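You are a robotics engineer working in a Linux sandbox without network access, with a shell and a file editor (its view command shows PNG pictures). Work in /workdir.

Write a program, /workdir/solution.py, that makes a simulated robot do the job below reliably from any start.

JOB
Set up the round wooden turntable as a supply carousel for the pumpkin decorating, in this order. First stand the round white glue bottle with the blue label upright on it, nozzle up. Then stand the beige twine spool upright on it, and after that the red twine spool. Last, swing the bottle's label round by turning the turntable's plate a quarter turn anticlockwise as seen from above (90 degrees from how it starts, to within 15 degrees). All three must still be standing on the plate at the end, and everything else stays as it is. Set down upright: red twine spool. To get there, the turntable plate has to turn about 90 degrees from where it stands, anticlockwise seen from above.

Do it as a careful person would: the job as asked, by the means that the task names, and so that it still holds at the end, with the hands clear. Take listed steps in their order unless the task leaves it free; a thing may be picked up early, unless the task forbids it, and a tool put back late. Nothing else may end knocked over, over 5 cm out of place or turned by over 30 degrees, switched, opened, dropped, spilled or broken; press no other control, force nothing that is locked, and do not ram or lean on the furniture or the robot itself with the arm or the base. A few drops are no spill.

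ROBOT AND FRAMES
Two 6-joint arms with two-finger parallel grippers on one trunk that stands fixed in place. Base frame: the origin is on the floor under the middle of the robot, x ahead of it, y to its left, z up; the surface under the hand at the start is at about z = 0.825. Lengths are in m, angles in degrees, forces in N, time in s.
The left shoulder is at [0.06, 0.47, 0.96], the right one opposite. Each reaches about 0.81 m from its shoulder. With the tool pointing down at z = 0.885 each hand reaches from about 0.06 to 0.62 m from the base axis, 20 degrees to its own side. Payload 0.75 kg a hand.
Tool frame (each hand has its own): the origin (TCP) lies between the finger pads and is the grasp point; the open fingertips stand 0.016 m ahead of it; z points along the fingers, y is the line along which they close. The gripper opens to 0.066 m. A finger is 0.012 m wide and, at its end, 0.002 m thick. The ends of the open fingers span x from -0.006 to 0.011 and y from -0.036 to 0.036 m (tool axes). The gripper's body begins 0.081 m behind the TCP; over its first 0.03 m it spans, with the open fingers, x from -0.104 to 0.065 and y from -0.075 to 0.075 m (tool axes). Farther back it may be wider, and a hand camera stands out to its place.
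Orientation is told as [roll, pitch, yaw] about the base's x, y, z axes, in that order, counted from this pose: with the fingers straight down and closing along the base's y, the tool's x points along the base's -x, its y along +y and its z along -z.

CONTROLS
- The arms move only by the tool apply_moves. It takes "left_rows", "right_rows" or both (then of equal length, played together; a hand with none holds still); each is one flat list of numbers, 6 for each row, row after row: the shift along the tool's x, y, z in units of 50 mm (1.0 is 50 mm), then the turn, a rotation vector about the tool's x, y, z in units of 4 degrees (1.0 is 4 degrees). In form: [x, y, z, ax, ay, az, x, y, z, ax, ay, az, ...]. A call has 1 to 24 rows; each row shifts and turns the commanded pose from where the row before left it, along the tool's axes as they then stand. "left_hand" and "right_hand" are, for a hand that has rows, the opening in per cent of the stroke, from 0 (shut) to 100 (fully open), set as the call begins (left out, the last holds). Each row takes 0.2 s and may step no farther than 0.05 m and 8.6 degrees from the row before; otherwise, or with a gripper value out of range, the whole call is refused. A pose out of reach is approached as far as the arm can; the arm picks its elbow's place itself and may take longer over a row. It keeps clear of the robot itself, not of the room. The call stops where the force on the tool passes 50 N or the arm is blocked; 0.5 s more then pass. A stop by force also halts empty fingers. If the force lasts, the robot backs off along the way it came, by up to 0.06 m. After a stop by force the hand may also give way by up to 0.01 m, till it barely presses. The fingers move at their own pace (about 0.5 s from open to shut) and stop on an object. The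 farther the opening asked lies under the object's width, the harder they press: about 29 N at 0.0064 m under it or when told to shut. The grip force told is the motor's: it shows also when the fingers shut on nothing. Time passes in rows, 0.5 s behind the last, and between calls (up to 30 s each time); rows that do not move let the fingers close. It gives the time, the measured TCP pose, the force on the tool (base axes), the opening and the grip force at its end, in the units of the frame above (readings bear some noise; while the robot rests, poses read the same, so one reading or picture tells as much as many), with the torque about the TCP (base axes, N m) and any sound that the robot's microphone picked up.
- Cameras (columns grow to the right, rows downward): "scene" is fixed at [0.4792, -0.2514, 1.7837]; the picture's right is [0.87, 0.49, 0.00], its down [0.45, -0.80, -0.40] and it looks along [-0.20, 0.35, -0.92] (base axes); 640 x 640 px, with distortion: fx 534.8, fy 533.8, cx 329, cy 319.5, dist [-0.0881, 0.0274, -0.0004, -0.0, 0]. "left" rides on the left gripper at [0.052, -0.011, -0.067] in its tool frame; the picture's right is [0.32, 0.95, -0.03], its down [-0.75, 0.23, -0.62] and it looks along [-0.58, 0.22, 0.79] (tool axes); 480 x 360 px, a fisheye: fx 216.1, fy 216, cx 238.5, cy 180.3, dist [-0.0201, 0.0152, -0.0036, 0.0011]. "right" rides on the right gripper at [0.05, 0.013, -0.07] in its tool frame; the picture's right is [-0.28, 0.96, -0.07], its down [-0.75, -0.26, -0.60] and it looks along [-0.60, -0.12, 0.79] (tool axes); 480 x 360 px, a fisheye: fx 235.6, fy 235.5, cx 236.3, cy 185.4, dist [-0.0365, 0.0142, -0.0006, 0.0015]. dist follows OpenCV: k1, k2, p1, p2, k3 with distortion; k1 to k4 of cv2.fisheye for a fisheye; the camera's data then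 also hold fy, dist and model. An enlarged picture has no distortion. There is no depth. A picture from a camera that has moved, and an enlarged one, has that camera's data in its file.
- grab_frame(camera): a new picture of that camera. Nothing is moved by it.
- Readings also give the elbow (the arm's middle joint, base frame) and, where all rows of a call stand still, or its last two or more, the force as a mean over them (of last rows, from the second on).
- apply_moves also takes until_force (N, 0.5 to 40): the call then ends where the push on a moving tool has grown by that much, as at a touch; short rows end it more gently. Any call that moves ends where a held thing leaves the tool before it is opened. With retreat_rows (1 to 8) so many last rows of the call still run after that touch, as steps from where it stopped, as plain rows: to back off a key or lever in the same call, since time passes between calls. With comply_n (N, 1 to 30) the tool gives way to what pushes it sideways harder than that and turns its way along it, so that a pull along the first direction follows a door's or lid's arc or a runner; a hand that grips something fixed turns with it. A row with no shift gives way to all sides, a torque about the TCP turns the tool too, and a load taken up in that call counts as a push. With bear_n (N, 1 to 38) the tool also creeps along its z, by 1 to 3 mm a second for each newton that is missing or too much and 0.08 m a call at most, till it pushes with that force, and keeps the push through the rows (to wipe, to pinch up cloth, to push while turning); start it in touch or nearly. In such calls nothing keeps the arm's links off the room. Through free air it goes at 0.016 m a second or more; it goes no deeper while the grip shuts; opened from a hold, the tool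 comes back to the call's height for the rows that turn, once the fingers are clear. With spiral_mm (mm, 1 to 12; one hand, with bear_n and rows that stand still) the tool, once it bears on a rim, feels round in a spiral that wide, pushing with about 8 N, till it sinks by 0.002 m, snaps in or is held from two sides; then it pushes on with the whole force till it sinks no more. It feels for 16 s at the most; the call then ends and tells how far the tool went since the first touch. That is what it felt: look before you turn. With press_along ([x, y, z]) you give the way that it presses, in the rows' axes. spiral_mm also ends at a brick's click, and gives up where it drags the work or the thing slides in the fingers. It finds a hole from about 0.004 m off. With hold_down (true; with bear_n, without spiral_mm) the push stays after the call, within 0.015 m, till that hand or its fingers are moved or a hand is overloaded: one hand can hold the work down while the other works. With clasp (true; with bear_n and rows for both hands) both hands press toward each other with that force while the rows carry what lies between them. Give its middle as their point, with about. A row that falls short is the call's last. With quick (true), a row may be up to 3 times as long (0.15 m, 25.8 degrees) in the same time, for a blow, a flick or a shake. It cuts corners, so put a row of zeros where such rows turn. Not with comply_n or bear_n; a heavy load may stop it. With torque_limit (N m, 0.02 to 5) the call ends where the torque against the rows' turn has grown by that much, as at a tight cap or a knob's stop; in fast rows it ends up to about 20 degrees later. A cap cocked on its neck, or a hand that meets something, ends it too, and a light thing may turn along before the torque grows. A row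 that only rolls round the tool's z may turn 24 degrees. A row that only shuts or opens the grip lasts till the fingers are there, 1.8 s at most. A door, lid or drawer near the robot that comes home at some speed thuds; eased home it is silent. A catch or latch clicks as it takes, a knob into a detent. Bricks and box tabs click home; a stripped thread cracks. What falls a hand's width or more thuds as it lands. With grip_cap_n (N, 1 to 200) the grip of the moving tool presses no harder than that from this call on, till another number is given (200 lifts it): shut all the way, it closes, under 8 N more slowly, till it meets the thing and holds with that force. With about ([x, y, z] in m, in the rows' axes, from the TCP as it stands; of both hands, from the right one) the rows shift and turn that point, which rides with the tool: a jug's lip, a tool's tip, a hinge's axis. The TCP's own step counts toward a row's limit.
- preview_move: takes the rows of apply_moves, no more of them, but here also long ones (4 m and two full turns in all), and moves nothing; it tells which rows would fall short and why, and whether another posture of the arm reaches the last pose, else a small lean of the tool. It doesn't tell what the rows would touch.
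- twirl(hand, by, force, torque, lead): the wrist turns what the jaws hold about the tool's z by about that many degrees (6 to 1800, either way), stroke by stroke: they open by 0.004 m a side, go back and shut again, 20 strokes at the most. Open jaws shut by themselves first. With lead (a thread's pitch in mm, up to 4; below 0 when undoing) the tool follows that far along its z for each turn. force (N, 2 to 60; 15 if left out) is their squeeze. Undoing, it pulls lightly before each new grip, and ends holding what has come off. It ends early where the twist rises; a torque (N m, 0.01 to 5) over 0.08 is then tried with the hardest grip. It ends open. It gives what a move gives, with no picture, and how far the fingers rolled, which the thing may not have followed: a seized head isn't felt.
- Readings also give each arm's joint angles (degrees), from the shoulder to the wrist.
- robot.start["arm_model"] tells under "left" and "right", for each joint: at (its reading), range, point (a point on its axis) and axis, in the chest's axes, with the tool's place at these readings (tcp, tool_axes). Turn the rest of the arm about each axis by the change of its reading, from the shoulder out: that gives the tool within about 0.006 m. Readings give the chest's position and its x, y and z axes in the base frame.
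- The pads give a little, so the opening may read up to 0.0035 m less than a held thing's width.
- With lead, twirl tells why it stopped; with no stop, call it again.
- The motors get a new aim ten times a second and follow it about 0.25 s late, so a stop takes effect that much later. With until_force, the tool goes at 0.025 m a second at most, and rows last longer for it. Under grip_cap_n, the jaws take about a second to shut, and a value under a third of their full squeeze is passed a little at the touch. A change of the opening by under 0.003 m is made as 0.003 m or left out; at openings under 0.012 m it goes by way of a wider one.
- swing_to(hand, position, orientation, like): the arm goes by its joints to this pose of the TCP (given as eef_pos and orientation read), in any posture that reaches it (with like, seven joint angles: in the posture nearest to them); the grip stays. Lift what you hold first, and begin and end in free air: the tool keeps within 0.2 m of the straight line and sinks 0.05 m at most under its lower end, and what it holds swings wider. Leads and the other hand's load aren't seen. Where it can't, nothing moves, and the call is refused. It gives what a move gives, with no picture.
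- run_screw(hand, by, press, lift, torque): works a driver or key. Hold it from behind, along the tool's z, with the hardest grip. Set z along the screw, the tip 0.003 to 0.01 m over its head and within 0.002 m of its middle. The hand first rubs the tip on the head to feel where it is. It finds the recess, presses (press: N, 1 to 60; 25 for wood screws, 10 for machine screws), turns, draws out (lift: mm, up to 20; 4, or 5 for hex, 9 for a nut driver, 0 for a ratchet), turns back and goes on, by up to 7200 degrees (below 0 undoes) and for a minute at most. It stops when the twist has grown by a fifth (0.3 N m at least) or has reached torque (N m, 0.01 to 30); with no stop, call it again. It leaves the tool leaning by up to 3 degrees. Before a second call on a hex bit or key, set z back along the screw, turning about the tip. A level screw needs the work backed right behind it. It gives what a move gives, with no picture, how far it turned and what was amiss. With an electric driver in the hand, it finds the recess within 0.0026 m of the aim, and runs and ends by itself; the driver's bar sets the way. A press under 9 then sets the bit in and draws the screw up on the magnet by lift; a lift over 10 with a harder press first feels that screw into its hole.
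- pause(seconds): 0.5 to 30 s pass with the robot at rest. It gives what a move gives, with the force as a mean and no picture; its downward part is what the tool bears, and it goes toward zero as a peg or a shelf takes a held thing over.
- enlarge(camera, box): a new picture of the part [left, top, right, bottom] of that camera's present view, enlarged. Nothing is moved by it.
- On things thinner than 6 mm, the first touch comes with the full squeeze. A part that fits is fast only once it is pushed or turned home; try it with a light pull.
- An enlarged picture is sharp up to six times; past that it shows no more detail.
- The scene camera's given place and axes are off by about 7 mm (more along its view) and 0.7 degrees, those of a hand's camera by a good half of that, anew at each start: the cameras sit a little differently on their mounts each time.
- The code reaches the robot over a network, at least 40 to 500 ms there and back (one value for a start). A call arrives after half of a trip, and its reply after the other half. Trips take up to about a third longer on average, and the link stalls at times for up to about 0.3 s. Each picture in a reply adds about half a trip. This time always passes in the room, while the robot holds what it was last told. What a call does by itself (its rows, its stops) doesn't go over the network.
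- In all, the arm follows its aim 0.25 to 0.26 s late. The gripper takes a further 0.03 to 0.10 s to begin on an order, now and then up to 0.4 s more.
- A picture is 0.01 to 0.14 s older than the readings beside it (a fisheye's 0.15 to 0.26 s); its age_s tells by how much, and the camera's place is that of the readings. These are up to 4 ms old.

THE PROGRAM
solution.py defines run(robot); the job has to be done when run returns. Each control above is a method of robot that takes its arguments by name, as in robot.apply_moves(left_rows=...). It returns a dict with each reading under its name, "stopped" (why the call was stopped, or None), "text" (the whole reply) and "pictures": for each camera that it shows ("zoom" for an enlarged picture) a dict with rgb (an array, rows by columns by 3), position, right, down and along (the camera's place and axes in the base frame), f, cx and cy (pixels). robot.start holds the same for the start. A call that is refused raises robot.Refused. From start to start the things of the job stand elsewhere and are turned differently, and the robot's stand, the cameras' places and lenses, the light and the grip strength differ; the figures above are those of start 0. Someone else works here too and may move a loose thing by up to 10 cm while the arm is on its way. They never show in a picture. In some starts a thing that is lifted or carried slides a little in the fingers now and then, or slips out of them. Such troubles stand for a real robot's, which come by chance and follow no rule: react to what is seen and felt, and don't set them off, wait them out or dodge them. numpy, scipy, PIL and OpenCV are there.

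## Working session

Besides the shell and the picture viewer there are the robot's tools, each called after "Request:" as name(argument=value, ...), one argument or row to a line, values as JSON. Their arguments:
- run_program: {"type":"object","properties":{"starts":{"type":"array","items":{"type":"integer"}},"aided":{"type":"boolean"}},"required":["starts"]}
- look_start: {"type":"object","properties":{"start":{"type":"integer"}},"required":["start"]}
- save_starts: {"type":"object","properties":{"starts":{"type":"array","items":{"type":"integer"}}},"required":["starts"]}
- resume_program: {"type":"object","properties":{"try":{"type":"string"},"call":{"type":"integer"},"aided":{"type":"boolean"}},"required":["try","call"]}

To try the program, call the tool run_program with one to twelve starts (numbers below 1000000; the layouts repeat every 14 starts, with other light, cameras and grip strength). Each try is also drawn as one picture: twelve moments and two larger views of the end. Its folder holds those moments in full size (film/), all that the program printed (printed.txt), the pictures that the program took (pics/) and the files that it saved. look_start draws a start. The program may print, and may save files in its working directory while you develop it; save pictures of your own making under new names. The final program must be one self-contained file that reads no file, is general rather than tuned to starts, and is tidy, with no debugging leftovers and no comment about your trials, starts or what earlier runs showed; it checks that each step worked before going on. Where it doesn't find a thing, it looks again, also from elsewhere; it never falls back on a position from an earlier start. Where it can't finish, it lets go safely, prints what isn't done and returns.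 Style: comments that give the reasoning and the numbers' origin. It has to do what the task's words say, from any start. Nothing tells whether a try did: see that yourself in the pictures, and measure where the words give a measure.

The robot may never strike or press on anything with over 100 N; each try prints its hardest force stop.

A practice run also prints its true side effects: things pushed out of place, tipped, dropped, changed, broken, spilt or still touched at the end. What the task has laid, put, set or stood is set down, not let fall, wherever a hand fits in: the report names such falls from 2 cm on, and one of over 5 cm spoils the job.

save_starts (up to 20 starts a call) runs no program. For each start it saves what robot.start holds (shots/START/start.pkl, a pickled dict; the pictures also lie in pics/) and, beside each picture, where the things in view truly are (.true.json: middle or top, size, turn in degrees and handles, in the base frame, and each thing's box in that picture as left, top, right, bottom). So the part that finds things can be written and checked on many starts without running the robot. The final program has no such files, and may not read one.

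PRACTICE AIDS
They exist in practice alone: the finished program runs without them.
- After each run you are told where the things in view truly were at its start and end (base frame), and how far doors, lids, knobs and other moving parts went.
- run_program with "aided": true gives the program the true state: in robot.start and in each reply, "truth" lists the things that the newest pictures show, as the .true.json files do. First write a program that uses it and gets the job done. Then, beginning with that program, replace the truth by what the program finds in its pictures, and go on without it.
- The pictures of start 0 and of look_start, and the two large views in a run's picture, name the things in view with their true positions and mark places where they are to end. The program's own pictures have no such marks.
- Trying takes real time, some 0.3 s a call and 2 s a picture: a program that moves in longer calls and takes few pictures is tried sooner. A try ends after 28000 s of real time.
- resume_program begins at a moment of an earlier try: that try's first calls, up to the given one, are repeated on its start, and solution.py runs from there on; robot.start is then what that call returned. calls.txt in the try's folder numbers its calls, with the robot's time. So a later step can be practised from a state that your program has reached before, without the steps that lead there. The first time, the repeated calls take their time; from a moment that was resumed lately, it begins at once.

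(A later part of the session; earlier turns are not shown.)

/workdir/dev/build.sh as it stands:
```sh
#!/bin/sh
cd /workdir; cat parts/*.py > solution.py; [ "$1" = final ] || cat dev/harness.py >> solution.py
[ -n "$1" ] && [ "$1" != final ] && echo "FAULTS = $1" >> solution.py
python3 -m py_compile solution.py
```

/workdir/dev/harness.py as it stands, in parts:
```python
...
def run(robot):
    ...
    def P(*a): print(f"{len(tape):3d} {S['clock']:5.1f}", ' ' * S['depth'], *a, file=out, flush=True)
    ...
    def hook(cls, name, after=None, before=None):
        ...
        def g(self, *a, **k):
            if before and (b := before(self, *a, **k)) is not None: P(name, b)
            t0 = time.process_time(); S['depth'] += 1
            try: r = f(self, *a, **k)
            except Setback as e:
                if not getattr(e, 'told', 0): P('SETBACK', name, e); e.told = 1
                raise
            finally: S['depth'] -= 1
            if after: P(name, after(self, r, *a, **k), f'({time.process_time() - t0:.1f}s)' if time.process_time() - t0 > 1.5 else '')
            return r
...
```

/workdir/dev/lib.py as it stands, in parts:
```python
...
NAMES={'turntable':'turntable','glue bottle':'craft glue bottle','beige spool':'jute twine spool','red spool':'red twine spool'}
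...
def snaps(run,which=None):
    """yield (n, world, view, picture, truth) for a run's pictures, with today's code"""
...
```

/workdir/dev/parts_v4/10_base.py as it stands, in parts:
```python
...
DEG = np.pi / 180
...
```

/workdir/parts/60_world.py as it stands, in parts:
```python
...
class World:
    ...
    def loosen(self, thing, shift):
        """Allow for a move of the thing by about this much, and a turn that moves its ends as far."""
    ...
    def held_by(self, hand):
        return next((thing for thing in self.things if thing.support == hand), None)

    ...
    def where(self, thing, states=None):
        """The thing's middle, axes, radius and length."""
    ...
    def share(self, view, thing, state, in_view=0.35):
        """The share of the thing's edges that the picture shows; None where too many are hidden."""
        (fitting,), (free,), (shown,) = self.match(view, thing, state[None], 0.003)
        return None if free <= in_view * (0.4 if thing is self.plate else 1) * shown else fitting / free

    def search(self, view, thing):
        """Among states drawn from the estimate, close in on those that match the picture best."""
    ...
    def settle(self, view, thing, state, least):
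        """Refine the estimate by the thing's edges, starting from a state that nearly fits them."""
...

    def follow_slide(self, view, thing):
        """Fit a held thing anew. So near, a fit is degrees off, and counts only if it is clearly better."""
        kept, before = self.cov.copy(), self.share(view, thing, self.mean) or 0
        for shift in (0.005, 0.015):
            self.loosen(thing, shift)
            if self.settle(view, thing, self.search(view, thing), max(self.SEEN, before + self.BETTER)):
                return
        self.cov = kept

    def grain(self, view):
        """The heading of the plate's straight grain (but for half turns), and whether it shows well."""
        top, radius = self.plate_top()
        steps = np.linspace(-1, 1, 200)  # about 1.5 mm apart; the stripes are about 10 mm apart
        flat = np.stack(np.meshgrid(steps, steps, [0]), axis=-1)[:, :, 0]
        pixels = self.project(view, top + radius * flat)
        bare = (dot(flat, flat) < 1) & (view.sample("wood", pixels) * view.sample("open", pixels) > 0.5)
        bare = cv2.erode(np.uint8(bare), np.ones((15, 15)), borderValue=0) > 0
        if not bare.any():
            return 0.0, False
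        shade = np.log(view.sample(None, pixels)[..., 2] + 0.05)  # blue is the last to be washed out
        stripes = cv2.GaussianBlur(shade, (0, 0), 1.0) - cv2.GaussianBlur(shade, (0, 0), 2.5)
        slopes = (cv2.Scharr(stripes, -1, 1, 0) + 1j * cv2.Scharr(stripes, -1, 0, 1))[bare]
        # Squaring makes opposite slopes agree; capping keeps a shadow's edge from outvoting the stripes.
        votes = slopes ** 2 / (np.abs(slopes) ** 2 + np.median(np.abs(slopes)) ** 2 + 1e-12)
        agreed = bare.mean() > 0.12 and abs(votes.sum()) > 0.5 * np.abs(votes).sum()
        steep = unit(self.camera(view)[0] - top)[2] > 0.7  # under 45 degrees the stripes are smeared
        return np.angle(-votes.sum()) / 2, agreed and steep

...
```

```bash
cd /workdir; cat dev/lib.py; echo ------; cat dev/t13.py; echo ------; cat dev/t14.py; echo -----; cat dev/t18.py; ls runs | tr '\n' ' '; grep -c . v/t5.txt; grep -e '!!' -e noplate -e Error v/t5.txt
```

```text
import glob,pickle,json,sys,time,os
for _f in sorted(glob.glob('/workdir/parts/*.py')): exec(compile(open(_f).read(),_f,'exec'))
np.set_printoptions(precision=1,suppress=True,linewidth=190)
NAMES={'turntable':'turntable','glue bottle':'craft glue bottle','beige spool':'jute twine spool','red spool':'red twine spool'}
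class FakeRobot:
    Refused=KeyError
    def __init__(s,st): s.start=st
def load(i):
    st=pickle.load(open(f'/workdir/shots/{i}/start.pkl','rb')); T={}
    for c in ['scene','left','right']:
        for t in json.load(open(f'/workdir/shots/{i%14}/pics/000_{c}.true.json'))['things']: T.setdefault(t['name'],t)
    r=FakeRobot(st); arms={h:Arm(r,h) for h in HANDS}
    return st,T,World(st,arms)
def draw(w,v,tag='',state=None):
    im=np.ascontiguousarray(np.uint8(np.clip(v.image[:,:,::-1]*215,0,255))); im[...,0]=np.where(v.maps['open']<.5,np.maximum(im[...,0],110),im[...,0])
    st=(w.mean if state is None else state)[None]
    for t in [w.plate]+w.things:
        if t.support is None: continue
        for c,p,n,s,cl in w.edges(v,t,st):
            for u in v.pixels(p[cl>.2]): cv2.circle(im,tuple(np.int32(u*8)),10,(0,255,0) if c!='blue' else (0,200,255),-1,cv2.LINE_AA,3)
    cv2.putText(im,tag,(5,20),0,.6,(0,0,255),2); return im
def errs(w,T):
    o=[]
    for t in [w.plate]+w.things:
        if t.support is None: o.append(t.name[:3]+' LOST'); continue
        m,a,r,l=w.where(t); tt=T[NAMES[t.name]]
        if t is w.plate: o.append(f"pl{(m+UP*l/2-tt['top'])*1000} R{r/(tt['size'][0]/2**.5):.3f}")
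        else: o.append(f"{t.name[:3]}{(m-tt['centre'])[:2]*1000}{'L' if t.lying else 'S'} r{r/(sum(tt['size'][:2])/4):.2f} l{l/tt['size'][2]:.2f}"+(f" h{wrap(heading_of(a[:,2])-(tt['yaw']+90)*DEG)/DEG:.0f} ro{wrap(w.part(w.mean,(t,'pose'))[5])/DEG:.0f}" if t.lying else ''))
    return ' '.join(o)
def scores(w,v):
    o=[]
    for t in [w.plate]+w.things:
        if t.support is None: o.append('-'); continue
        (a,),(b,),(c,)=w.match(v,t,w.mean[None],.003); o.append(f'{a/max(b,.01):.2f}/{b/max(c,1):.1f}')
    return ' '.join(o)
def montage(ims,n,path,size=None):
    size=size or ims[0].shape[1::-1]; ims=[cv2.resize(i,size,interpolation=cv2.INTER_AREA) for i in ims]
    while len(ims)%n: ims.append(ims[0]*0)
    cv2.imwrite(path,np.vstack([np.hstack(ims[k:k+n]) for k in range(0,len(ims),n)]))
def snaps(run,which=None):
    """yield (n, world, view, picture, truth) for a run's pictures, with today's code"""
    d=glob.glob(f'/workdir/runs/{run}')[0]; start,tape=pickle.load(open(d+'/tape.pkl','rb'))
    f=d+'/snaps.pkl' if os.path.exists(d+'/snaps.pkl') else '/workdir/v/snaps/'+os.path.basename(d)+'.pkl'
    for s in pickle.load(open(f,'rb')):
        if which and s['n'] not in which: continue
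        r=FakeRobot(start); arms={h:Arm(r,h) for h in HANDS}; w=World(start,arms); w.tips_seen=set(HANDS)
        for h,(q,wd) in s['arms'].items(): arms[h].joints,arms[h].width=q,wd
        for t,(a,b) in zip([w.plate]+w.things,s['sup']): t.support,t.lying=a,b
        w.mean,w.cov=s['mean'].copy(),s['cov'].copy(); w.renew_posture=lambda h:None
        rep=tape[s['n']-1][2]; pic=list(rep['pictures'].values())[0]
        yield s['n'],w,w.view(pic,None if s['cam']=='scene' else s['cam']),pic,{t['name']:t for t in rep.get('truth',[])}
------
exec(open('/workdir/dev/lib.py').read())
for n,w,v,pic,T in snaps(sys.argv[1],[int(a) for a in sys.argv[2:]]):
    a=scores(w,v)
    for t in w.things:
        if t.support: w.loosen(t,.005)
    r=w.update(v); print(n,v.camera[0],[t.name[:3] for t in r],scores(w,v))
------
"""best false find when the true thing is masked"""
from lib import *
from multiprocessing import Pool
cv2.setNumThreads(1)
exec(open('/workdir/dev/crop.py').read().split("if __name__")[0].split('\n',1)[1])
def one(s):
    st,T,w=load(s); vs=[]; o=[]
    World.FOUND=.72
    for cam in ('scene','left','right'):
        v=w.view(st['pictures'][cam],cam if cam in HANDS else None); w.update(v)
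        if w.plate.support is None and not w.find(v,w.plate): continue
        for t in w.things:
            if t.support is None: w.find(v,t)
        vs.append(v)
    World.FOUND=.3
    for v in vs[:2]:
        for t in w.things:
            if not t.support: continue
            kept=w.mean.copy(),w.cov.copy(),t.support,t.lying,v.maps['open'].copy()
            m,a,r,l=w.where(t); eye,cam=w.camera(v); v.cover(posed(posed(t.balls(r,l),m,a),-eye@cam,cam.T)+[0,0,0,.012])
            if w.find(v,t): o.append((w.share(v,t,w.mean),t.name[0],t.support[0],t.lying,s,v.camera,crop(w,v,t,260,f'{s}{v.camera[0]}')[0]))
            w.mean,w.cov,t.support,t.lying,v.maps['open']=kept
    return o
if __name__=='__main__':
    R=sorted(sum(Pool(2).map(one,range(0,28)),[]),key=lambda r:-r[0])
    for k in 'gbr':
        for su in 'tp': print(k,su,' '.join(f'{r[0]:.2f}{"L" if r[3] else "S"}' for r in [r for r in R if r[1]==k and r[2]==su][:10]))
    montage([r[-1] for r in R[:18]],6,'v/show.png')
-----
# shares and grain at the logged states, for the present colour maps
import sys,glob,pickle
sys.path.insert(0,'/workdir')
from multiprocessing import Pool
from solution import *
class Rb:
    def __init__(s,st): s.start=st
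def load(d):
    start,tape=pickle.load(open(d+'/tape.pkl','rb')); snaps=pickle.load(open(d+'/snaps.pkl','rb'))
    j=Job(Rb(start)); w=j.world; w.tips_seen=set(HANDS); T={t['name']:t for t in start['truth']};k=0
    for s in snaps:
        for x in tape[k:s['n']]:
            if isinstance(x[2],dict): T.update({t['name']:t for t in x[2].get('truth',[])})
        k=s['n']
        w.mean,w.cov=s['mean'].copy(),s['cov'].copy()
        for t,x in zip([w.plate]+w.things,s['sup']): t.support,t.lying=x
        for h,a in w.arms.items(): a.joints,a.width=s['arms'][h]
        p=list(tape[s['n']-1][2]['pictures'].values())[0]
        v=w.view(p,None if s['cam']=='scene' else s['cam']); w.mean,w.cov=s['mean'].copy(),s['cov'].copy()
        yield s,w,v,T
def f(d):
    o=[]
    for s,w,v,T in load(d):
        sh=[(t.support and w.share(v,t,w.mean)) for t in [w.plate]+w.things]
        g=w.grain(v) if w.plate.support else None
        if isinstance(g,tuple): g=g[0] if g[1] else None
        o.append((d.split('/')[-1],s['n'],s['cam'],[np.nan if x is None else x for x in sh],np.nan if g is None else wrap(g-T['turntable']['yaw']*DEG,np.pi/2)/DEG))
    return o
if __name__=='__main__':
    R=sum(Pool(2).map(f,[d for d in sorted(glob.glob('/workdir/runs/0[1-9]*')) if glob.glob(d+'/snaps.pkl') and '015' not in d]),[])
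    pickle.dump(R,open(f'/tmp/{sys.argv[1]}.pkl','wb'));S=np.array([r[3] for r in R])
    print(len(R),np.nanmean(S,0).round(3),[(S<x).sum(0) for x in (.8,.6,.5)])
    for c in ('scene','hand'):
        G=np.array([r[4] for r in R if (r[2]=='scene')==(c=='scene')]);print(c,np.isfinite(G).sum(),len(G),np.nanpercentile(G,[0,1,10,50,90,99,100]).round(1))
004_start0 005_start0 005_start2 005_start46 005_start9 006_start28 007_start28 008_start1 008_start13 008_start3 008_start4 008_start5 009_start0 010_start1 010_start13 010_start2 010_start9 011_start10 011_start11 011_start12 011_start3 011_start4 011_start5 011_start6 011_start7 011_start8 012_start12 012_start14 012_start15 012_start16 012_start17 012_start18 012_start19 012_start20 012_start21 012_start22 012_start23 012_start24 013_start201 013_start202 013_start203 013_start204 013_start205 013_start206 014_start25 014_start26 014_start27 014_start29 015_start27 016_start27 017_start30 017_start31 017_start32 017_start33 018_start111 018_start125 018_start27 018_start41 018_start55 018_start69 018_start83 018_start97 019_start34 019_start35 019_start36 019_start55 020_start34 020_start35 020_start37 020_start38 60
2 noplate g0.76 r0.99 [] [t] ro-6
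```

```bash
cd /workdir && cat > dev/t22.py <<'E'
"""in-hand fit: recovery from made-up swings and slides"""
exec(open('/workdir/dev/lib.py').read())
from multiprocessing import Pool
cv2.setNumThreads(1)
def old(self, view, thing):
    kept, before = self.cov.copy(), self.share(view, thing, self.mean) or 0
    for shift in (0.005, 0.015):
        self.loosen(thing, shift)
        if self.settle(view, thing, self.search(view, thing), max(self.SEEN, before + self.BETTER)):
            return
    self.cov = kept
def mk(shifts,gain=.15):
    def new(self, view, thing):
        for shift in shifts:
            kept, least = self.cov.copy(), max(self.SEEN, (self.share(view, thing, self.mean) or 0) + gain)
            self.loosen(thing, shift)
            if not self.settle(view, thing, self.search(view, thing), least):
                self.cov = kept
    return new
V={'old':old,'a':mk((.005,.015,.025)),'b':mk((.025,.015,.005)),'c':mk((.005,.015,.03,.015))}
def one(d):
    o=[]; rng=np.random.default_rng(len(d)+int(d.split('start')[1]))
    for n,w,v,pic,T in snaps(os.path.basename(d)):
        t=v.camera!='scene' and w.held_by(v.camera)
        if not t or NAMES[t.name] not in T or 'tilt' not in T[NAMES[t.name]]: continue
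        if not t.patches and rng.random()<.6: continue
        q=T[NAMES[t.name]]; m0,c0=w.mean.copy(),w.cov.copy(); sl=w.slots[t,'pose']
        for kind in (0,1):
            dp=np.array([rng.normal()*.004,0,rng.normal()*.008,0,rng.choice([-1,1])*rng.uniform(15,45)*DEG,0])*kind
            r=[]
            for f in V.values():
                w.mean,w.cov=m0.copy(),c0.copy(); w.mean[sl]+=dp; f(w,v,t)
                r.append((np.arccos(w.where(t)[1][2,2])/DEG-q['tilt'],w.share(v,t,w.mean) or 0,(w.mean[sl[4]]-m0[sl[4]])/DEG))
            o.append((os.path.basename(d),n,t.name[0],kind,r))
    return o
if __name__=='__main__':
    R=sum(Pool(2).map(one,[d for d in sorted(glob.glob('/workdir/runs/'+sys.argv[1])) if glob.glob(d+'/snaps.pkl') and '015' not in d and '013' not in d],1),[])
    pickle.dump(R,open('/tmp/t22.pkl','wb'))
    for b in (True,False):
      for kind in (0,1):
        A=np.array([r[4] for r in R if r[3]==kind and (r[2]=='g')==b])
        for i,k in enumerate(V): print('bottle' if b else 'spool',kind,k,len(A),'tilt err>7:',(abs(A[:,i,0])>7).sum(),'>15:',(abs(A[:,i,0])>15).sum(),'share %.2f'%A[:,i,1].mean(),'<.5',(A[:,i,1]<.5).sum())
E
time python3 dev/t22.py '0[12][027]*'
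```

```text
bottle 0 old 79 tilt err>7: 4 >15: 1 share 0.88 <.5 0
bottle 0 a 79 tilt err>7: 4 >15: 0 share 0.89 <.5 0
bottle 0 b 79 tilt err>7: 4 >15: 1 share 0.89 <.5 0
bottle 0 c 79 tilt err>7: 4 >15: 0 share 0.89 <.5 0
bottle 1 old 79 tilt err>7: 33 >15: 18 share 0.81 <.5 0
bottle 1 a 79 tilt err>7: 23 >15: 6 share 0.86 <.5 1
bottle 1 b 79 tilt err>7: 13 >15: 5 share 0.85 <.5 0
bottle 1 c 79 tilt err>7: 16 >15: 7 share 0.87 <.5 1
spool 0 old 63 tilt err>7: 0 >15: 0 share 0.95 <.5 0
spool 0 a 63 tilt err>7: 0 >15: 0 share 0.95 <.5 0
spool 0 b 63 tilt err>7: 0 >15: 0 share 0.95 <.5 0
spool 0 c 63 tilt err>7: 0 >15: 0 share 0.95 <.5 0
spool 1 old 63 tilt err>7: 37 >15: 17 share 0.88 <.5 0
spool 1 a 63 tilt err>7: 26 >15: 7 share 0.92 <.5 0
spool 1 b 63 tilt err>7: 2 >15: 0 share 0.94 <.5 0
spool 1 c 63 tilt err>7: 28 >15: 6 share 0.93 <.5 0
real	9m32.117s
user	18m23.544s
sys	0m2.624s
```

```bash
cd /workdir && python3 - <<'E'
s=open('dev/t22.py').read()
s=s.replace("V={'old':old,'a':mk((.005,.015,.025)),'b':mk((.025,.015,.005)),'c':mk((.005,.015,.03,.015))}",'''def mk2(shifts):
    def new(self, view, thing):
        least = max(self.SEEN, (self.share(view, thing, self.mean) or 0) + self.BETTER)
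        for shift in shifts if least<1 else ():
            kept = self.cov.copy()
            self.loosen(thing, shift)
            if self.settle(view, thing, self.search(view, thing), least): least = self.share(view, thing, self.mean)
            else: self.cov = kept
    return new
V={'d':mk2((.025,.015,.005)),'e':mk2((.005,.025,.015,.005))}''')
open('dev/t22.py','w').write(s)
E
time python3 dev/t22.py '0[12][027]*'
```

```text
bottle 0 d 79 tilt err>7: 4 >15: 0 share 0.89 <.5 0
bottle 0 e 79 tilt err>7: 4 >15: 0 share 0.89 <.5 0
bottle 1 d 79 tilt err>7: 9 >15: 5 share 0.85 <.5 0
bottle 1 e 79 tilt err>7: 6 >15: 3 share 0.90 <.5 0
spool 0 d 63 tilt err>7: 0 >15: 0 share 0.95 <.5 0
spool 0 e 63 tilt err>7: 0 >15: 0 share 0.95 <.5 0
spool 1 d 63 tilt err>7: 1 >15: 0 share 0.95 <.5 0
spool 1 e 63 tilt err>7: 8 >15: 0 share 0.96 <.5 0
real	3m52.089s
user	7m17.196s
sys	0m2.858s
```

```bash
cd /workdir && python3 - <<'E'
p='parts/60_world.py'; s=open(p).read()
old=s[s.index('    def follow_slide('):s.index('    def grain(')]
new='''    def follow_slide(self, view, thing):
        """Fit a held thing anew. So near, a fit is degrees off, and counts only if it is clearly better."""
        least = max(self.SEEN, (self.share(view, thing, self.mean) or 0) + self.BETTER)
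        for shift in (0.025, 0.015, 0.005) if least < 1 else ():
            kept = self.cov.copy()
            self.loosen(thing, shift)
            if self.settle(view, thing, self.search(view, thing), least):
                least = self.share(view, thing, self.mean)
            else:
                self.cov = kept

'''
s=s.replace(old,new); open(p,'w').write(s)
p='dev/harness.py'; s=open(p).read()
s=s.replace('''            if after: P(name, after(self, r, *a, **k),''','''            if after and (r or name != 'find' or time.process_time() - t0 > 0.15): P(name, after(self, r, *a, **k),''')
open(p,'w').write(s)
E
dev/build.sh; cat dev/sum.py
```

```text
import sys,re,glob
for d in sum((sorted(glob.glob('/workdir/runs/'+a),key=lambda s:(s.split('_')[0],int(s.split('start')[-1]))) for a in sys.argv[1:]),[]):
    L=[' '.join(l.split()) for l in open(d+'/log.txt')]; o=[]
    for i,l in enumerate(L):
        n=l.split()[0] if l else ''
        if m:=re.search(r' grip cost (\S+) (.)',l): o.append(f'| {n} g{m[2]}{float(m[1]):.1f}')
        if m:=re.search(r'set_fingers \S+ 0 width (\S+)',l): o.append(f'w{float(m[1])*1000:.0f}')
        if m:=re.search(r' spot cost (\S+)',l): o.append(f's{float(m[1]):.1f}')
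        if m:=re.search(r' stroke cost (\S+) (.).* by (\S+)',l): o.append(f'| T{m[2]}{float(m[1]):.1f}:{m[3]}')
        if m:=re.search(r'lower_to_touch.* foot (\S+) true',l):
            t=[re.search(r'tilt(\S+)',x) for x in L[i+1:i+3]]; t=[x for x in t if x]; o.append(f'f{float(m[1]):.0f} t{t[0][1] if t else "?"}')
        if re.search('FAULT|SETBACK|STOPPED|REFUSED|SOUND|SLID|Traceback',l): o.append(f'\n     <{n} {l.split(" ",2)[2][:110]}>')
    last=[l for l in L if 'overview' in l][-1:]
    print(d.split('/')[-1],' '.join(o),re.sub(r'.*missing|\(.*','',last[0]) if last else '')
```

Request:
run_program(
  starts=[39,40,42,43,44,45,47,51],
  aided=true,
)

```text
start 39: the program crashed; ended at 28 s after 12 calls; force stops 0; side effects: none; picture: runs/021_start39/film.png
truly, at the start (base frame, m): craft glue bottle middle [0.499, 0.244, 0.742], turned -96.0 degrees; turntable top [0.368, 0.06, 0.759], turned 82.0 degrees; jute twine spool middle [0.377, -0.142, 0.763], turned -101.0 degrees; red twine spool middle [0.668, 0.199, 0.763], turned -135.0 degrees; turntable plate middle [0.368, 0.06, 0.75], turned to 0.0 degrees (shut 0.0, open 360.0); glue tip cap middle [0.565, 0.237, 0.742], turned -96.0 degrees; green senecio sprig middle [0.546, 0.325, 0.729], turned -59.0 degrees; houseleek rosette middle [0.49, -0.125, 0.738], turned -146.0 degrees; green senecio sprig middle [0.638, 0.357, 0.732], turned -96.0 degrees; watch chain sprig middle [0.645, 0.372, 0.738], turned -96.0 degrees; green senecio sprig middle [0.679, 0.286, 0.73], turned -116.0 degrees; green senecio sprig middle [0.665, 0.344, 0.73], turned -96.0 degrees; green senecio sprig middle [0.695, 0.347, 0.731], turned -96.0 degrees; green senecio sprig middle [0.687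, 0.381, 0.735], turned -96.0 degrees; watch chain sprig middle [0.677, 0.422, 0.729], turned -96.0 degrees; watch chain sprig middle [0.631, 0.449, 0.727], turned -96.0 degrees
truly, at the end (base frame, m): craft glue bottle middle [0.499, 0.244, 0.742], turned -96.0 degrees; turntable top [0.368, 0.06, 0.759], turned 82.0 degrees; jute twine spool middle [0.377, -0.142, 0.763], turned -101.0 degrees; red twine spool middle [0.668, 0.199, 0.763], turned -135.0 degrees; turntable plate middle [0.368, 0.06, 0.75], turned to 0.0 degrees (shut 0.0, open 360.0); glue tip cap middle [0.565, 0.237, 0.742], turned -96.0 degrees; green senecio sprig middle [0.546, 0.325, 0.729], turned -59.0 degrees; green senecio sprig middle [0.638, 0.357, 0.732], turned -96.0 degrees; green senecio sprig middle [0.679, 0.286, 0.73], turned -116.0 degrees; green senecio sprig middle [0.665, 0.344, 0.73], turned -96.0 degrees; watch chain sprig middle [0.645, 0.372, 0.738], turned -96.0 degrees; green senecio sprig middle [0.695, 0.347, 0.731], turned -96.0 degrees; green senecio sprig middle [0.687, 0.381, 0.735], turned -96.0 degrees; watch chain sprig middle [0.677, 0.422, 0.729], turned -96.0 degrees; watch chain sprig middle [0.631, 0.449, 0.727], turned -96.0 degrees; watch chain sprig middle [0.744, 0.369, 0.742], turned -97.0 degrees
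truly, parts that move: turntable plate turns from 0 (shut) to 360 (open) degrees: 0 at the start, 0 to 0 on the way, 0 at the end
Traceback (most recent call last):
  File "solution.py", line 1659, in run
    try: _run(Rec())
         ~~~~^^^^^^^
  File "solution.py", line 1551, in run
    if job.do():
       ~~~~~~^^
  File "solution.py", line 1242, in do
    if self.next_step():
       ~~~~~~~~~~~~~~^^
  File "solution.py", line 1259, in next_step
    self.pick_up(thing)
    ~~~~~~~~~~~~^^^^^^^
  File "solution.py", line 1633, in pick
    _pick(j, t)
    ~~~~~^^^^^^
  File "solution.py", line 1596, in g
    try: r = f(self, *a, **k)
             ~^^^^^^^^^^^^^^^
  File "solution.py", line 1475, in pick_up
    if self.line(arm, *pose(back)) @ -way_out > 0.007:
       ~~~~~~~~~^^^^^^^^^^^^^^^^^^
  File "solution.py", line 1601, in g
    if after and (r or name != 'find' or time.process_time() - t0 > 0.15): P(name, after(self, r, *a, **k), f'({time.process_time() - t0:.1f}s)' if time.process_time() - t0 > 1.5 else '')
                  ^
ValueError: The truth value of an array with more than one element is ambiguous. Use a.any() or a.all()

start 40: the program crashed; ended at 27 s after 12 calls; force stops 0; side effects: none; picture: runs/021_start40/film.png
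truly, at the start (base frame, m): craft glue bottle middle [0.474, 0.209, 0.859], turned -91.0 degrees; turntable top [0.394, -0.016, 0.879], turned -2.0 degrees; jute twine spool middle [0.375, -0.222, 0.884], turned 103.0 degrees; red twine spool middle [0.639, 0.202, 0.884], turned 97.0 degrees; turntable plate middle [0.394, -0.016, 0.869], turned to 0.0 degrees (shut 0.0, open 360.0); glue tip cap middle [0.551, 0.208, 0.859], turned -91.0 degrees; green senecio sprig middle [0.552, 0.317, 0.844], turned -119.0 degrees; houseleek rosette middle [0.566, -0.257, 0.854], turned -142.0 degrees; green senecio sprig middle [0.623, 0.353, 0.847], turned -91.0 degrees; watch chain sprig middle [0.629, 0.37, 0.854], turned -91.0 degrees; green senecio sprig middle [0.655, 0.34, 0.845], turned -91.0 degrees
truly, at the end (base frame, m): craft glue bottle middle [0.474, 0.209, 0.859], turned -91.0 degrees; turntable top [0.394, -0.016, 0.879], turned -2.0 degrees; jute twine spool middle [0.375, -0.222, 0.884], turned 103.0 degrees; red twine spool middle [0.639, 0.202, 0.884], turned 97.0 degrees; turntable plate middle [0.394, -0.016, 0.869], turned to 0.0 degrees (shut 0.0, open 360.0); glue tip cap middle [0.551, 0.208, 0.859], turned -91.0 degrees; green senecio sprig middle [0.552, 0.317, 0.844], turned -119.0 degrees; green senecio sprig middle [0.623, 0.353, 0.847], turned -91.0 degrees; green senecio sprig middle [0.655, 0.34, 0.845], turned -91.0 degrees; watch chain sprig middle [0.629, 0.37, 0.854], turned -91.0 degrees; green senecio sprig middle [0.691, 0.3, 0.845], turned -91.0 degrees; green senecio sprig middle [0.689, 0.346, 0.847], turned -91.0 degrees; green senecio sprig middle [0.677, 0.384, 0.851], turned -91.0 degrees; watch chain sprig middle [0.662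, 0.431, 0.845], turned -91.0 degrees; watch chain sprig middle [0.571, 0.46, 0.841], turned -144.0 degrees; long-stemmed blue rosette middle [0.765, 0.279, 0.877], turned -71.0 degrees
truly, parts that move: turntable plate turns from 0 (shut) to 360 (open) degrees: 0 at the start, 0 to 0 on the way, 0 at the end
Traceback (most recent call last):
  File "solution.py", line 1659, in run
    try: _run(Rec())
         ~~~~^^^^^^^
  File "solution.py", line 1551, in run
    if job.do():
       ~~~~~~^^
  File "solution.py", line 1242, in do
    if self.next_step():
       ~~~~~~~~~~~~~~^^
  File "solution.py", line 1259, in next_step
    self.pick_up(thing)
    ~~~~~~~~~~~~^^^^^^^
  File "solution.py", line 1633, in pick
    _pick(j, t)
    ~~~~~^^^^^^
  File "solution.py", line 1596, in g
    try: r = f(self, *a, **k)
             ~^^^^^^^^^^^^^^^
  File "solution.py", line 1475, in pick_up
    if self.line(arm, *pose(back)) @ -way_out > 0.007:
       ~~~~~~~~~^^^^^^^^^^^^^^^^^^
  File "solution.py", line 1601, in g
    if after and (r or name != 'find' or time.process_time() - t0 > 0.15): P(name, after(self, r, *a, **k), f'({time.process_time() - t0:.1f}s)' if time.process_time() - t0 > 1.5 else '')
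                  ^
ValueError: The truth value of an array with more than one element is ambiguous. Use a.any() or a.all()

start 42: the program crashed; ended at 28 s after 12 calls; force stops 0; side effects: none; picture: runs/021_start42/film.png
truly, at the start (base frame, m): craft glue bottle middle [0.457, 0.268, 0.849], turned -89.0 degrees; turntable top [0.359, 0.067, 0.868], turned 19.0 degrees; jute twine spool middle [0.331, -0.136, 0.872], turned -45.0 degrees; red twine spool middle [0.644, 0.245, 0.872], turned 83.0 degrees; turntable plate middle [0.359, 0.067, 0.858], turned to 0.0 degrees (shut 0.0, open 360.0); glue tip cap middle [0.532, 0.27, 0.849], turned -89.0 degrees; houseleek rosette middle [0.544, -0.114, 0.845], turned -95.0 degrees; green senecio sprig middle [0.509, 0.426, 0.835], turned -85.0 degrees; green senecio sprig middle [0.598, 0.416, 0.838], turned -89.0 degrees; watch chain sprig middle [0.604, 0.433, 0.845], turned -88.0 degrees; green senecio sprig middle [0.647, 0.346, 0.835], turned -74.0 degrees; green senecio sprig middle [0.63, 0.404, 0.836], turned -89.0 degrees; green senecio sprig middle [0.65, 0.449, 0.842], turned -89.0 degrees; green senecio sprig middle [0.664, 0.412, 0.837], turned -89.0 degrees; watch chain sprig middle [0.519, 0.548, 0.832], turned -120.0 degrees; watch chain sprig middle [0.633, 0.494, 0.835], turned -88.0 degrees
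truly, at the end (base frame, m): craft glue bottle middle [0.457, 0.268, 0.849], turned -89.0 degrees; turntable top [0.359, 0.067, 0.868], turned 19.0 degrees; jute twine spool middle [0.331, -0.136, 0.872], turned -45.0 degrees; red twine spool middle [0.644, 0.245, 0.872], turned 83.0 degrees; turntable plate middle [0.359, 0.067, 0.858], turned to 0.0 degrees (shut 0.0, open 360.0); glue tip cap middle [0.532, 0.27, 0.849], turned -89.0 degrees; green senecio sprig middle [0.509, 0.426, 0.835], turned -85.0 degrees; green senecio sprig middle [0.598, 0.416, 0.838], turned -89.0 degrees; green senecio sprig middle [0.647, 0.346, 0.835], turned -74.0 degrees; green senecio sprig middle [0.63, 0.404, 0.836], turned -89.0 degrees; watch chain sprig middle [0.604, 0.433, 0.845], turned -88.0 degrees; green senecio sprig middle [0.664, 0.412, 0.837], turned -89.0 degrees; green senecio sprig middle [0.65, 0.449, 0.842], turned -89.0 degrees; watch chain sprig middle [0.633, 0.494, 0.835], turned -88.0 degrees; long-stemmed blue rosette middle [0.734, 0.365, 0.867], turned -87.0 degrees; watch chain sprig middle [0.519, 0.548, 0.832], turned -120.0 degrees
truly, parts that move: turntable plate turns from 0 (shut) to 360 (open) degrees: 0 at the start, 0 to 0 on the way, 0 at the end
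Traceback (most recent call last):
  File "solution.py", line 1659, in run
    try: _run(Rec())
         ~~~~^^^^^^^
  File "solution.py", line 1551, in run
    if job.do():
       ~~~~~~^^
  File "solution.py", line 1242, in do
    if self.next_step():
       ~~~~~~~~~~~~~~^^
  File "solution.py", line 1259, in next_step
    self.pick_up(thing)
    ~~~~~~~~~~~~^^^^^^^
  File "solution.py", line 1633, in pick
    _pick(j, t)
    ~~~~~^^^^^^
  File "solution.py", line 1596, in g
    try: r = f(self, *a, **k)
             ~^^^^^^^^^^^^^^^
  File "solution.py", line 1475, in pick_up
    if self.line(arm, *pose(back)) @ -way_out > 0.007:
       ~~~~~~~~~^^^^^^^^^^^^^^^^^^
  File "solution.py", line 1601, in g
    if after and (r or name != 'find' or time.process_time() - t0 > 0.15): P(name, after(self, r, *a, **k), f'({time.process_time() - t0:.1f}s)' if time.process_time() - t0 > 1.5 else '')
                  ^
ValueError: The truth value of an array with more than one element is ambiguous. Use a.any() or a.all()

start 43: the program crashed; ended at 31 s after 12 calls; force stops 0; side effects: none; picture: runs/021_start43/film.png
truly, at the start (base frame, m): craft glue bottle middle [0.449, 0.307, 0.842], turned -90.0 degrees; turntable top [0.401, 0.093, 0.861], turned -69.0 degrees; jute twine spool middle [0.373, -0.143, 0.867], turned -32.0 degrees; red twine spool middle [0.647, 0.286, 0.867], turned 46.0 degrees; turntable plate middle [0.401, 0.093, 0.851], turned to 0.0 degrees (shut 0.0, open 360.0); houseleek rosette middle [0.546, -0.14, 0.837], turned -70.0 degrees; glue tip cap middle [0.523, 0.307, 0.842], turned -90.0 degrees; green aeonium rosette middle [0.647, -0.106, 0.841], turned -45.0 degrees
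truly, at the end (base frame, m): craft glue bottle middle [0.449, 0.307, 0.842], turned -90.0 degrees; turntable top [0.401, 0.093, 0.861], turned -69.0 degrees; jute twine spool middle [0.373, -0.143, 0.867], turned -32.0 degrees; red twine spool middle [0.647, 0.286, 0.867], turned 46.0 degrees; turntable plate middle [0.401, 0.093, 0.851], turned to 0.0 degrees (shut 0.0, open 360.0); glue tip cap middle [0.523, 0.307, 0.842], turned -90.0 degrees; green senecio sprig middle [0.544, 0.414, 0.828], turned -113.0 degrees; green senecio sprig middle [0.59, 0.45, 0.83], turned -90.0 degrees; green senecio sprig middle [0.647, 0.378, 0.828], turned -97.0 degrees; green senecio sprig middle [0.622, 0.438, 0.828], turned -89.0 degrees; watch chain sprig middle [0.596, 0.467, 0.837], turned -89.0 degrees; green senecio sprig middle [0.655, 0.445, 0.83], turned -89.0 degrees; green senecio sprig middle [0.642, 0.482, 0.834], turned -89.0 degrees; watch chain sprig middle [0.626, 0.527, 0.828], turned -89.0 degrees; watch chain sprig middle [0.527, 0.571, 0.825], turned -79.0 degrees; watch chain sprig middle [0.708, 0.475, 0.842], turned -91.0 degrees
truly, parts that move: turntable plate turns from 0 (shut) to 360 (open) degrees: 0 at the start, 0 to 0 on the way, 0 at the end
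Traceback (most recent call last):
  File "solution.py", line 1659, in run
    try: _run(Rec())
         ~~~~^^^^^^^
  File "solution.py", line 1551, in run
    if job.do():
       ~~~~~~^^
  File "solution.py", line 1242, in do
    if self.next_step():
       ~~~~~~~~~~~~~~^^
  File "solution.py", line 1259, in next_step
    self.pick_up(thing)
    ~~~~~~~~~~~~^^^^^^^
  File "solution.py", line 1633, in pick
    _pick(j, t)
    ~~~~~^^^^^^
  File "solution.py", line 1596, in g
    try: r = f(self, *a, **k)
             ~^^^^^^^^^^^^^^^
  File "solution.py", line 1475, in pick_up
    if self.line(arm, *pose(back)) @ -way_out > 0.007:
       ~~~~~~~~~^^^^^^^^^^^^^^^^^^
  File "solution.py", line 1601, in g
    if after and (r or name != 'find' or time.process_time() - t0 > 0.15): P(name, after(self, r, *a, **k), f'({time.process_time() - t0:.1f}s)' if time.process_time() - t0 > 1.5 else '')
                  ^
ValueError: The truth value of an array with more than one element is ambiguous. Use a.any() or a.all()

start 44: the program crashed; ended at 29 s after 12 calls; force stops 0; side effects: none; picture: runs/021_start44/film.png
truly, at the start (base frame, m): craft glue bottle middle [0.532, 0.131, 0.829], turned -95.0 degrees; turntable top [0.455, -0.071, 0.844], turned 167.0 degrees; jute twine spool middle [0.402, -0.248, 0.854], turned -45.0 degrees; red twine spool middle [0.667, 0.157, 0.854], turned 102.0 degrees; turntable plate middle [0.455, -0.071, 0.835], turned to -0.0 degrees (shut 0.0, open 360.0); glue tip cap middle [0.606, 0.125, 0.829], turned -95.0 degrees; green senecio sprig middle [0.613, 0.276, 0.816], turned -61.0 degrees; green senecio sprig middle [0.685, 0.259, 0.818], turned -95.0 degrees; watch chain sprig middle [0.693, 0.275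, 0.826], turned -95.0 degrees
truly, at the end (base frame, m): craft glue bottle middle [0.532, 0.131, 0.829], turned -95.0 degrees; turntable top [0.455, -0.071, 0.844], turned 167.0 degrees; jute twine spool middle [0.402, -0.248, 0.854], turned -45.0 degrees; red twine spool middle [0.667, 0.157, 0.854], turned 102.0 degrees; turntable plate middle [0.455, -0.071, 0.835], turned to -0.0 degrees (shut 0.0, open 360.0); glue tip cap middle [0.606, 0.125, 0.829], turned -95.0 degrees; green senecio sprig middle [0.613, 0.276, 0.816], turned -61.0 degrees; green senecio sprig middle [0.685, 0.259, 0.818], turned -95.0 degrees; green senecio sprig middle [0.715, 0.244, 0.816], turned -95.0 degrees; green senecio sprig middle [0.75, 0.141, 0.816], turned -92.0 degrees; watch chain sprig middle [0.693, 0.275, 0.826], turned -95.0 degrees; green senecio sprig middle [0.749, 0.248, 0.818], turned -95.0 degrees; green senecio sprig middle [0.74, 0.285, 0.822], turned -95.0 degrees; watch chain sprig middle [0.729, 0.331, 0.816], turned -95.0 degrees; watch chain sprig middle [0.677, 0.361, 0.813], turned -95.0 degrees; watch chain sprig middle [0.804, 0.273, 0.83], turned -96.0 degrees
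truly, parts that move: turntable plate turns from 0 (shut) to 360 (open) degrees: -0 at the start, -0 to -0 on the way, -0 at the end
Traceback (most recent call last):
  File "solution.py", line 1659, in run
    try: _run(Rec())
         ~~~~^^^^^^^
  File "solution.py", line 1551, in run
    if job.do():
       ~~~~~~^^
  File "solution.py", line 1242, in do
    if self.next_step():
       ~~~~~~~~~~~~~~^^
  File "solution.py", line 1259, in next_step
    self.pick_up(thing)
    ~~~~~~~~~~~~^^^^^^^
  File "solution.py", line 1633, in pick
    _pick(j, t)
    ~~~~~^^^^^^
  File "solution.py", line 1596, in g
    try: r = f(self, *a, **k)
             ~^^^^^^^^^^^^^^^
  File "solution.py", line 1475, in pick_up
    if self.line(arm, *pose(back)) @ -way_out > 0.007:
       ~~~~~~~~~^^^^^^^^^^^^^^^^^^
  File "solution.py", line 1601, in g
    if after and (r or name != 'find' or time.process_time() - t0 > 0.15): P(name, after(self, r, *a, **k), f'({time.process_time() - t0:.1f}s)' if time.process_time() - t0 > 1.5 else '')
                  ^
ValueError: The truth value of an array with more than one element is ambiguous. Use a.any() or a.all()

start 45: the program crashed; ended at 25 s after 13 calls; force stops 0; side effects: none; picture: runs/021_start45/film.png
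truly, at the start (base frame, m): craft glue bottle middle [0.472, 0.311, 0.822], turned -87.0 degrees; turntable top [0.374, 0.095, 0.839], turned -108.0 degrees; jute twine spool middle [0.457, -0.144, 0.847], turned 94.0 degrees; red twine spool middle [0.631, 0.273, 0.847], turned 40.0 degrees; turntable plate middle [0.374, 0.095, 0.83], turned to -0.0 degrees (shut 0.0, open 360.0); houseleek rosette middle [0.565, -0.139, 0.818], turned -81.0 degrees; glue tip cap middle [0.546, 0.315, 0.822], turned -87.0 degrees; green senecio sprig middle [0.542, 0.412, 0.809], turned -74.0 degrees; green aeonium rosette middle [0.699, -0.096, 0.821], turned -114.0 degrees; green senecio sprig middle [0.605, 0.459, 0.811], turned -87.0 degrees; green senecio sprig middle [0.655, 0.391, 0.809], turned -86.0 degrees; watch chain sprig middle [0.611, 0.475, 0.818], turned -87.0 degrees; green senecio sprig middle [0.637, 0.448, 0.809], turned -87.0 degrees; watch chain sprig middle [0.532, 0.559, 0.805], turned -124.0 degrees
truly, at the end (base frame, m): craft glue bottle middle [0.472, 0.311, 0.822], turned -87.0 degrees; turntable top [0.374, 0.095, 0.839], turned -108.0 degrees; jute twine spool middle [0.457, -0.144, 0.847], turned 94.0 degrees; red twine spool middle [0.631, 0.273, 0.847], turned 40.0 degrees; turntable plate middle [0.374, 0.095, 0.83], turned to -0.0 degrees (shut 0.0, open 360.0); glue tip cap middle [0.546, 0.315, 0.822], turned -87.0 degrees; green senecio sprig middle [0.542, 0.412, 0.809], turned -74.0 degrees; green senecio sprig middle [0.605, 0.459, 0.811], turned -87.0 degrees; green senecio sprig middle [0.655, 0.391, 0.809], turned -86.0 degrees; green senecio sprig middle [0.637, 0.448, 0.809], turned -87.0 degrees; watch chain sprig middle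 [0.611, 0.475, 0.818], turned -87.0 degrees; green senecio sprig middle [0.67, 0.457, 0.811], turned -87.0 degrees; green senecio sprig middle [0.656, 0.493, 0.815], turned -87.0 degrees; watch chain sprig middle [0.532, 0.559, 0.805], turned -124.0 degrees; watch chain sprig middle [0.638, 0.536, 0.809], turned -87.0 degrees; long-stemmed blue rosette middle [0.745, 0.4, 0.84], turned -69.0 degrees
truly, parts that move: turntable plate turns from 0 (shut) to 360 (open) degrees: -0 at the start, -0 to -0 on the way, -0 at the end
Traceback (most recent call last):
  File "solution.py", line 1659, in run
    try: _run(Rec())
         ~~~~^^^^^^^
  File "solution.py", line 1551, in run
    if job.do():
       ~~~~~~^^
  File "solution.py", line 1242, in do
    if self.next_step():
       ~~~~~~~~~~~~~~^^
  File "solution.py", line 1259, in next_step
    self.pick_up(thing)
    ~~~~~~~~~~~~^^^^^^^
  File "solution.py", line 1633, in pick
    _pick(j, t)
    ~~~~~^^^^^^
  File "solution.py", line 1596, in g
    try: r = f(self, *a, **k)
             ~^^^^^^^^^^^^^^^
  File "solution.py", line 1475, in pick_up
    if self.line(arm, *pose(back)) @ -way_out > 0.007:
       ~~~~~~~~~^^^^^^^^^^^^^^^^^^
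  File "solution.py", line 1601, in g
    if after and (r or name != 'find' or time.process_time() - t0 > 0.15): P(name, after(self, r, *a, **k), f'({time.process_time() - t0:.1f}s)' if time.process_time() - t0 > 1.5 else '')
                  ^
ValueError: The truth value of an array with more than one element is ambiguous. Use a.any() or a.all()

start 47: the program crashed; ended at 32 s after 12 calls; force stops 0; side effects: none; picture: runs/021_start47/film.png
truly, at the start (base frame, m): craft glue bottle middle [0.49, 0.243, 0.84], turned -87.0 degrees; turntable top [0.421, 0.036, 0.86], turned 100.0 degrees; jute twine spool middle [0.384, -0.188, 0.864], turned 79.0 degrees; red twine spool middle [0.616, 0.272, 0.864], turned -95.0 degrees; turntable plate middle [0.421, 0.036, 0.85], turned to -0.0 degrees (shut 0.0, open 360.0); glue tip cap middle [0.564, 0.247, 0.84], turned -87.0 degrees; green senecio sprig middle [0.554, 0.344, 0.827], turned -58.0 degrees; houseleek rosette middle [0.582, -0.185, 0.836], turned -64.0 degrees; green senecio sprig middle [0.624, 0.392, 0.829], turned -87.0 degrees; watch chain sprig middle [0.63, 0.41, 0.836], turned -87.0 degrees; green aeonium rosette middle [0.656, -0.241, 0.839], turned -45.0 degrees; green senecio sprig middle [0.657, 0.382, 0.827], turned -87.0 degrees; green senecio sprig middle [0.692, 0.301, 0.827], turned -77.0 degrees; watch chain sprig middle [0.552, 0.504, 0.824], turned -94.0 degrees; green senecio sprig middle [0.69, 0.391, 0.829], turned -87.0 degrees; green senecio sprig middle [0.675, 0.427, 0.833], turned -87.0 degrees
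truly, at the end (base frame, m): craft glue bottle middle [0.49, 0.243, 0.84], turned -87.0 degrees; turntable top [0.421, 0.036, 0.86], turned 100.0 degrees; jute twine spool middle [0.384, -0.188, 0.864], turned 79.0 degrees; red twine spool middle [0.616, 0.272, 0.864], turned -95.0 degrees; turntable plate middle [0.421, 0.036, 0.85], turned to -0.0 degrees (shut 0.0, open 360.0); glue tip cap middle [0.564, 0.247, 0.84], turned -87.0 degrees; green senecio sprig middle [0.554, 0.344, 0.827], turned -58.0 degrees; green senecio sprig middle [0.624, 0.392, 0.829], turned -87.0 degrees; green senecio sprig middle [0.692, 0.301, 0.827], turned -77.0 degrees; green senecio sprig middle [0.657, 0.382, 0.827], turned -87.0 degrees; watch chain sprig middle [0.63, 0.41, 0.836], turned -87.0 degrees; green senecio sprig middle [0.69, 0.391, 0.829], turned -87.0 degrees; green senecio sprig middle [0.675, 0.427, 0.833], turned -87.0 degrees; watch chain sprig middle [0.657, 0.471, 0.827], turned -87.0 degrees; watch chain sprig middle [0.552, 0.504, 0.824], turned -94.0 degrees; watch chain sprig middle [0.741, 0.423, 0.841], turned -88.0 degrees
truly, parts that move: turntable plate turns from 0 (shut) to 360 (open) degrees: -0 at the start, -0 to -0 on the way, -0 at the end
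Traceback (most recent call last):
  File "solution.py", line 1659, in run
    try: _run(Rec())
         ~~~~^^^^^^^
  File "solution.py", line 1551, in run
    if job.do():
       ~~~~~~^^
  File "solution.py", line 1242, in do
    if self.next_step():
       ~~~~~~~~~~~~~~^^
  File "solution.py", line 1259, in next_step
    self.pick_up(thing)
    ~~~~~~~~~~~~^^^^^^^
  File "solution.py", line 1633, in pick
    _pick(j, t)
    ~~~~~^^^^^^
  File "solution.py", line 1596, in g
    try: r = f(self, *a, **k)
             ~^^^^^^^^^^^^^^^
  File "solution.py", line 1475, in pick_up
    if self.line(arm, *pose(back)) @ -way_out > 0.007:
       ~~~~~~~~~^^^^^^^^^^^^^^^^^^
  File "solution.py", line 1601, in g
    if after and (r or name != 'find' or time.process_time() - t0 > 0.15): P(name, after(self, r, *a, **k), f'({time.process_time() - t0:.1f}s)' if time.process_time() - t0 > 1.5 else '')
                  ^
ValueError: The truth value of an array with more than one element is ambiguous. Use a.any() or a.all()

start 51: the program crashed; ended at 25 s after 12 calls; force stops 0; side effects: none; picture: runs/021_start51/film.png
truly, at the start (base frame, m): craft glue bottle middle [0.488, 0.255, 0.768], turned -94.0 degrees; turntable top [0.353, 0.099, 0.785], turned -90.0 degrees; jute twine spool middle [0.324, -0.126, 0.791], turned -34.0 degrees; red twine spool middle [0.702, 0.202, 0.791], turned -2.0 degrees; turntable plate middle [0.353, 0.099, 0.776], turned to -0.0 degrees (shut 0.0, open 360.0); houseleek rosette middle [0.5, -0.102, 0.764], turned -92.0 degrees; glue tip cap middle [0.555, 0.251, 0.768], turned -94.0 degrees; green senecio sprig middle [0.574, 0.347, 0.755], turned -107.0 degrees; green aeonium rosette middle [0.566, -0.21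, 0.767], turned -136.0 degrees; green senecio sprig middle [0.625, 0.374, 0.758], turned -94.0 degrees
truly, at the end (base frame, m): craft glue bottle middle [0.488, 0.255, 0.768], turned -94.0 degrees; turntable top [0.353, 0.099, 0.785], turned -90.0 degrees; jute twine spool middle [0.324, -0.126, 0.791], turned -34.0 degrees; red twine spool middle [0.702, 0.202, 0.791], turned -2.0 degrees; turntable plate middle [0.353, 0.099, 0.776], turned to -0.0 degrees (shut 0.0, open 360.0); glue tip cap middle [0.555, 0.251, 0.768], turned -94.0 degrees; green senecio sprig middle [0.574, 0.347, 0.755], turned -107.0 degrees; green senecio sprig middle [0.625, 0.374, 0.758], turned -94.0 degrees; green senecio sprig middle [0.652, 0.361, 0.756], turned -94.0 degrees; green senecio sprig middle [0.679, 0.3, 0.755], turned -111.0 degrees; watch chain sprig middle [0.631, 0.389, 0.764], turned -93.0 degrees; green senecio sprig middle [0.683, 0.366, 0.757], turned -94.0 degrees; green senecio sprig middle [0.674, 0.4, 0.761], turned -94.0 degrees; watch chain sprig middle [0.663, 0.442, 0.755], turned -93.0 degrees; watch chain sprig middle [0.583, 0.487, 0.752], turned -46.0 degrees; long-stemmed blue rosette middle [0.757, 0.319, 0.784], turned -76.0 degrees
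truly, parts that move: turntable plate turns from 0 (shut) to 360 (open) degrees: -0 at the start, -0 to -0 on the way, -0 at the end
Traceback (most recent call last):
  File "solution.py", line 1659, in run
    try: _run(Rec())
         ~~~~^^^^^^^
  File "solution.py", line 1551, in run
    if job.do():
       ~~~~~~^^
  File "solution.py", line 1242, in do
    if self.next_step():
       ~~~~~~~~~~~~~~^^
  File "solution.py", line 1259, in next_step
    self.pick_up(thing)
    ~~~~~~~~~~~~^^^^^^^
  File "solution.py", line 1633, in pick
    _pick(j, t)
    ~~~~~^^^^^^
  File "solution.py", line 1596, in g
    try: r = f(self, *a, **k)
             ~^^^^^^^^^^^^^^^
  File "solution.py", line 1475, in pick_up
    if self.line(arm, *pose(back)) @ -way_out > 0.007:
       ~~~~~~~~~^^^^^^^^^^^^^^^^^^
  File "solution.py", line 1601, in g
    if after and (r or name != 'find' or time.process_time() - t0 > 0.15): P(name, after(self, r, *a, **k), f'({time.process_time() - t0:.1f}s)' if time.process_time() - t0 > 1.5 else '')
                  ^
ValueError: The truth value of an array with more than one element is ambiguous. Use a.any() or a.all()
```

```bash
cd /workdir && sed -i "s/(r or name != 'find' or time/(name != 'find' or r or time/" dev/harness.py && dev/build.sh && grep -n "name != 'find'" solution.py | cut -c1-120
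```

```text
1601:            if after and (name != 'find' or r or time.process_time() - t0 > 0.15): P(name, after(self, r, *a, **k),
```

Request:
run_program(
  starts=[39],
  aided=true,
)

```text
start 39: the program ran to its end; ended at 254 s after 145 calls; force stops 0; side effects: none; picture: runs/022_start39/film.png
truly, at the start (base frame, m): craft glue bottle middle [0.499, 0.244, 0.742], turned -96.0 degrees; turntable top [0.368, 0.06, 0.759], turned 82.0 degrees; jute twine spool middle [0.377, -0.142, 0.763], turned -101.0 degrees; red twine spool middle [0.668, 0.199, 0.763], turned -135.0 degrees; turntable plate middle [0.368, 0.06, 0.75], turned to 0.0 degrees (shut 0.0, open 360.0); glue tip cap middle [0.565, 0.237, 0.742], turned -96.0 degrees; green senecio sprig middle [0.546, 0.325, 0.729], turned -59.0 degrees; houseleek rosette middle [0.49, -0.125, 0.738], turned -146.0 degrees; green senecio sprig middle [0.638, 0.357, 0.732], turned -96.0 degrees; watch chain sprig middle [0.645, 0.372, 0.738], turned -96.0 degrees; green senecio sprig middle [0.679, 0.286, 0.73], turned -116.0 degrees; green senecio sprig middle [0.665, 0.344, 0.73], turned -96.0 degrees; green senecio sprig middle [0.695, 0.347, 0.731], turned -96.0 degrees; green senecio sprig middle [0.687, 0.381, 0.735], turned -96.0 degrees; watch chain sprig middle [0.677, 0.422, 0.729], turned -96.0 degrees; watch chain sprig middle [0.631, 0.449, 0.727], turned -96.0 degrees
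truly, at the end (base frame, m): craft glue bottle middle [0.371, 0.14, 0.83], turned -48.0 degrees; turntable top [0.368, 0.06, 0.759], turned 172.0 degrees; jute twine spool middle [0.437, 0.023, 0.802], turned -3.0 degrees; red twine spool middle [0.299, 0.02, 0.802], turned -89.0 degrees; turntable plate middle [0.368, 0.06, 0.75], turned to 90.0 degrees (shut 0.0, open 360.0)
truly, parts that move: turntable plate turns from 0 (shut) to 360 (open) degrees: 0 at the start, -3.7 to 90.7 on the way, 90 at the end
Done: all three stand on the plate, which is turned by 90 degrees.
```

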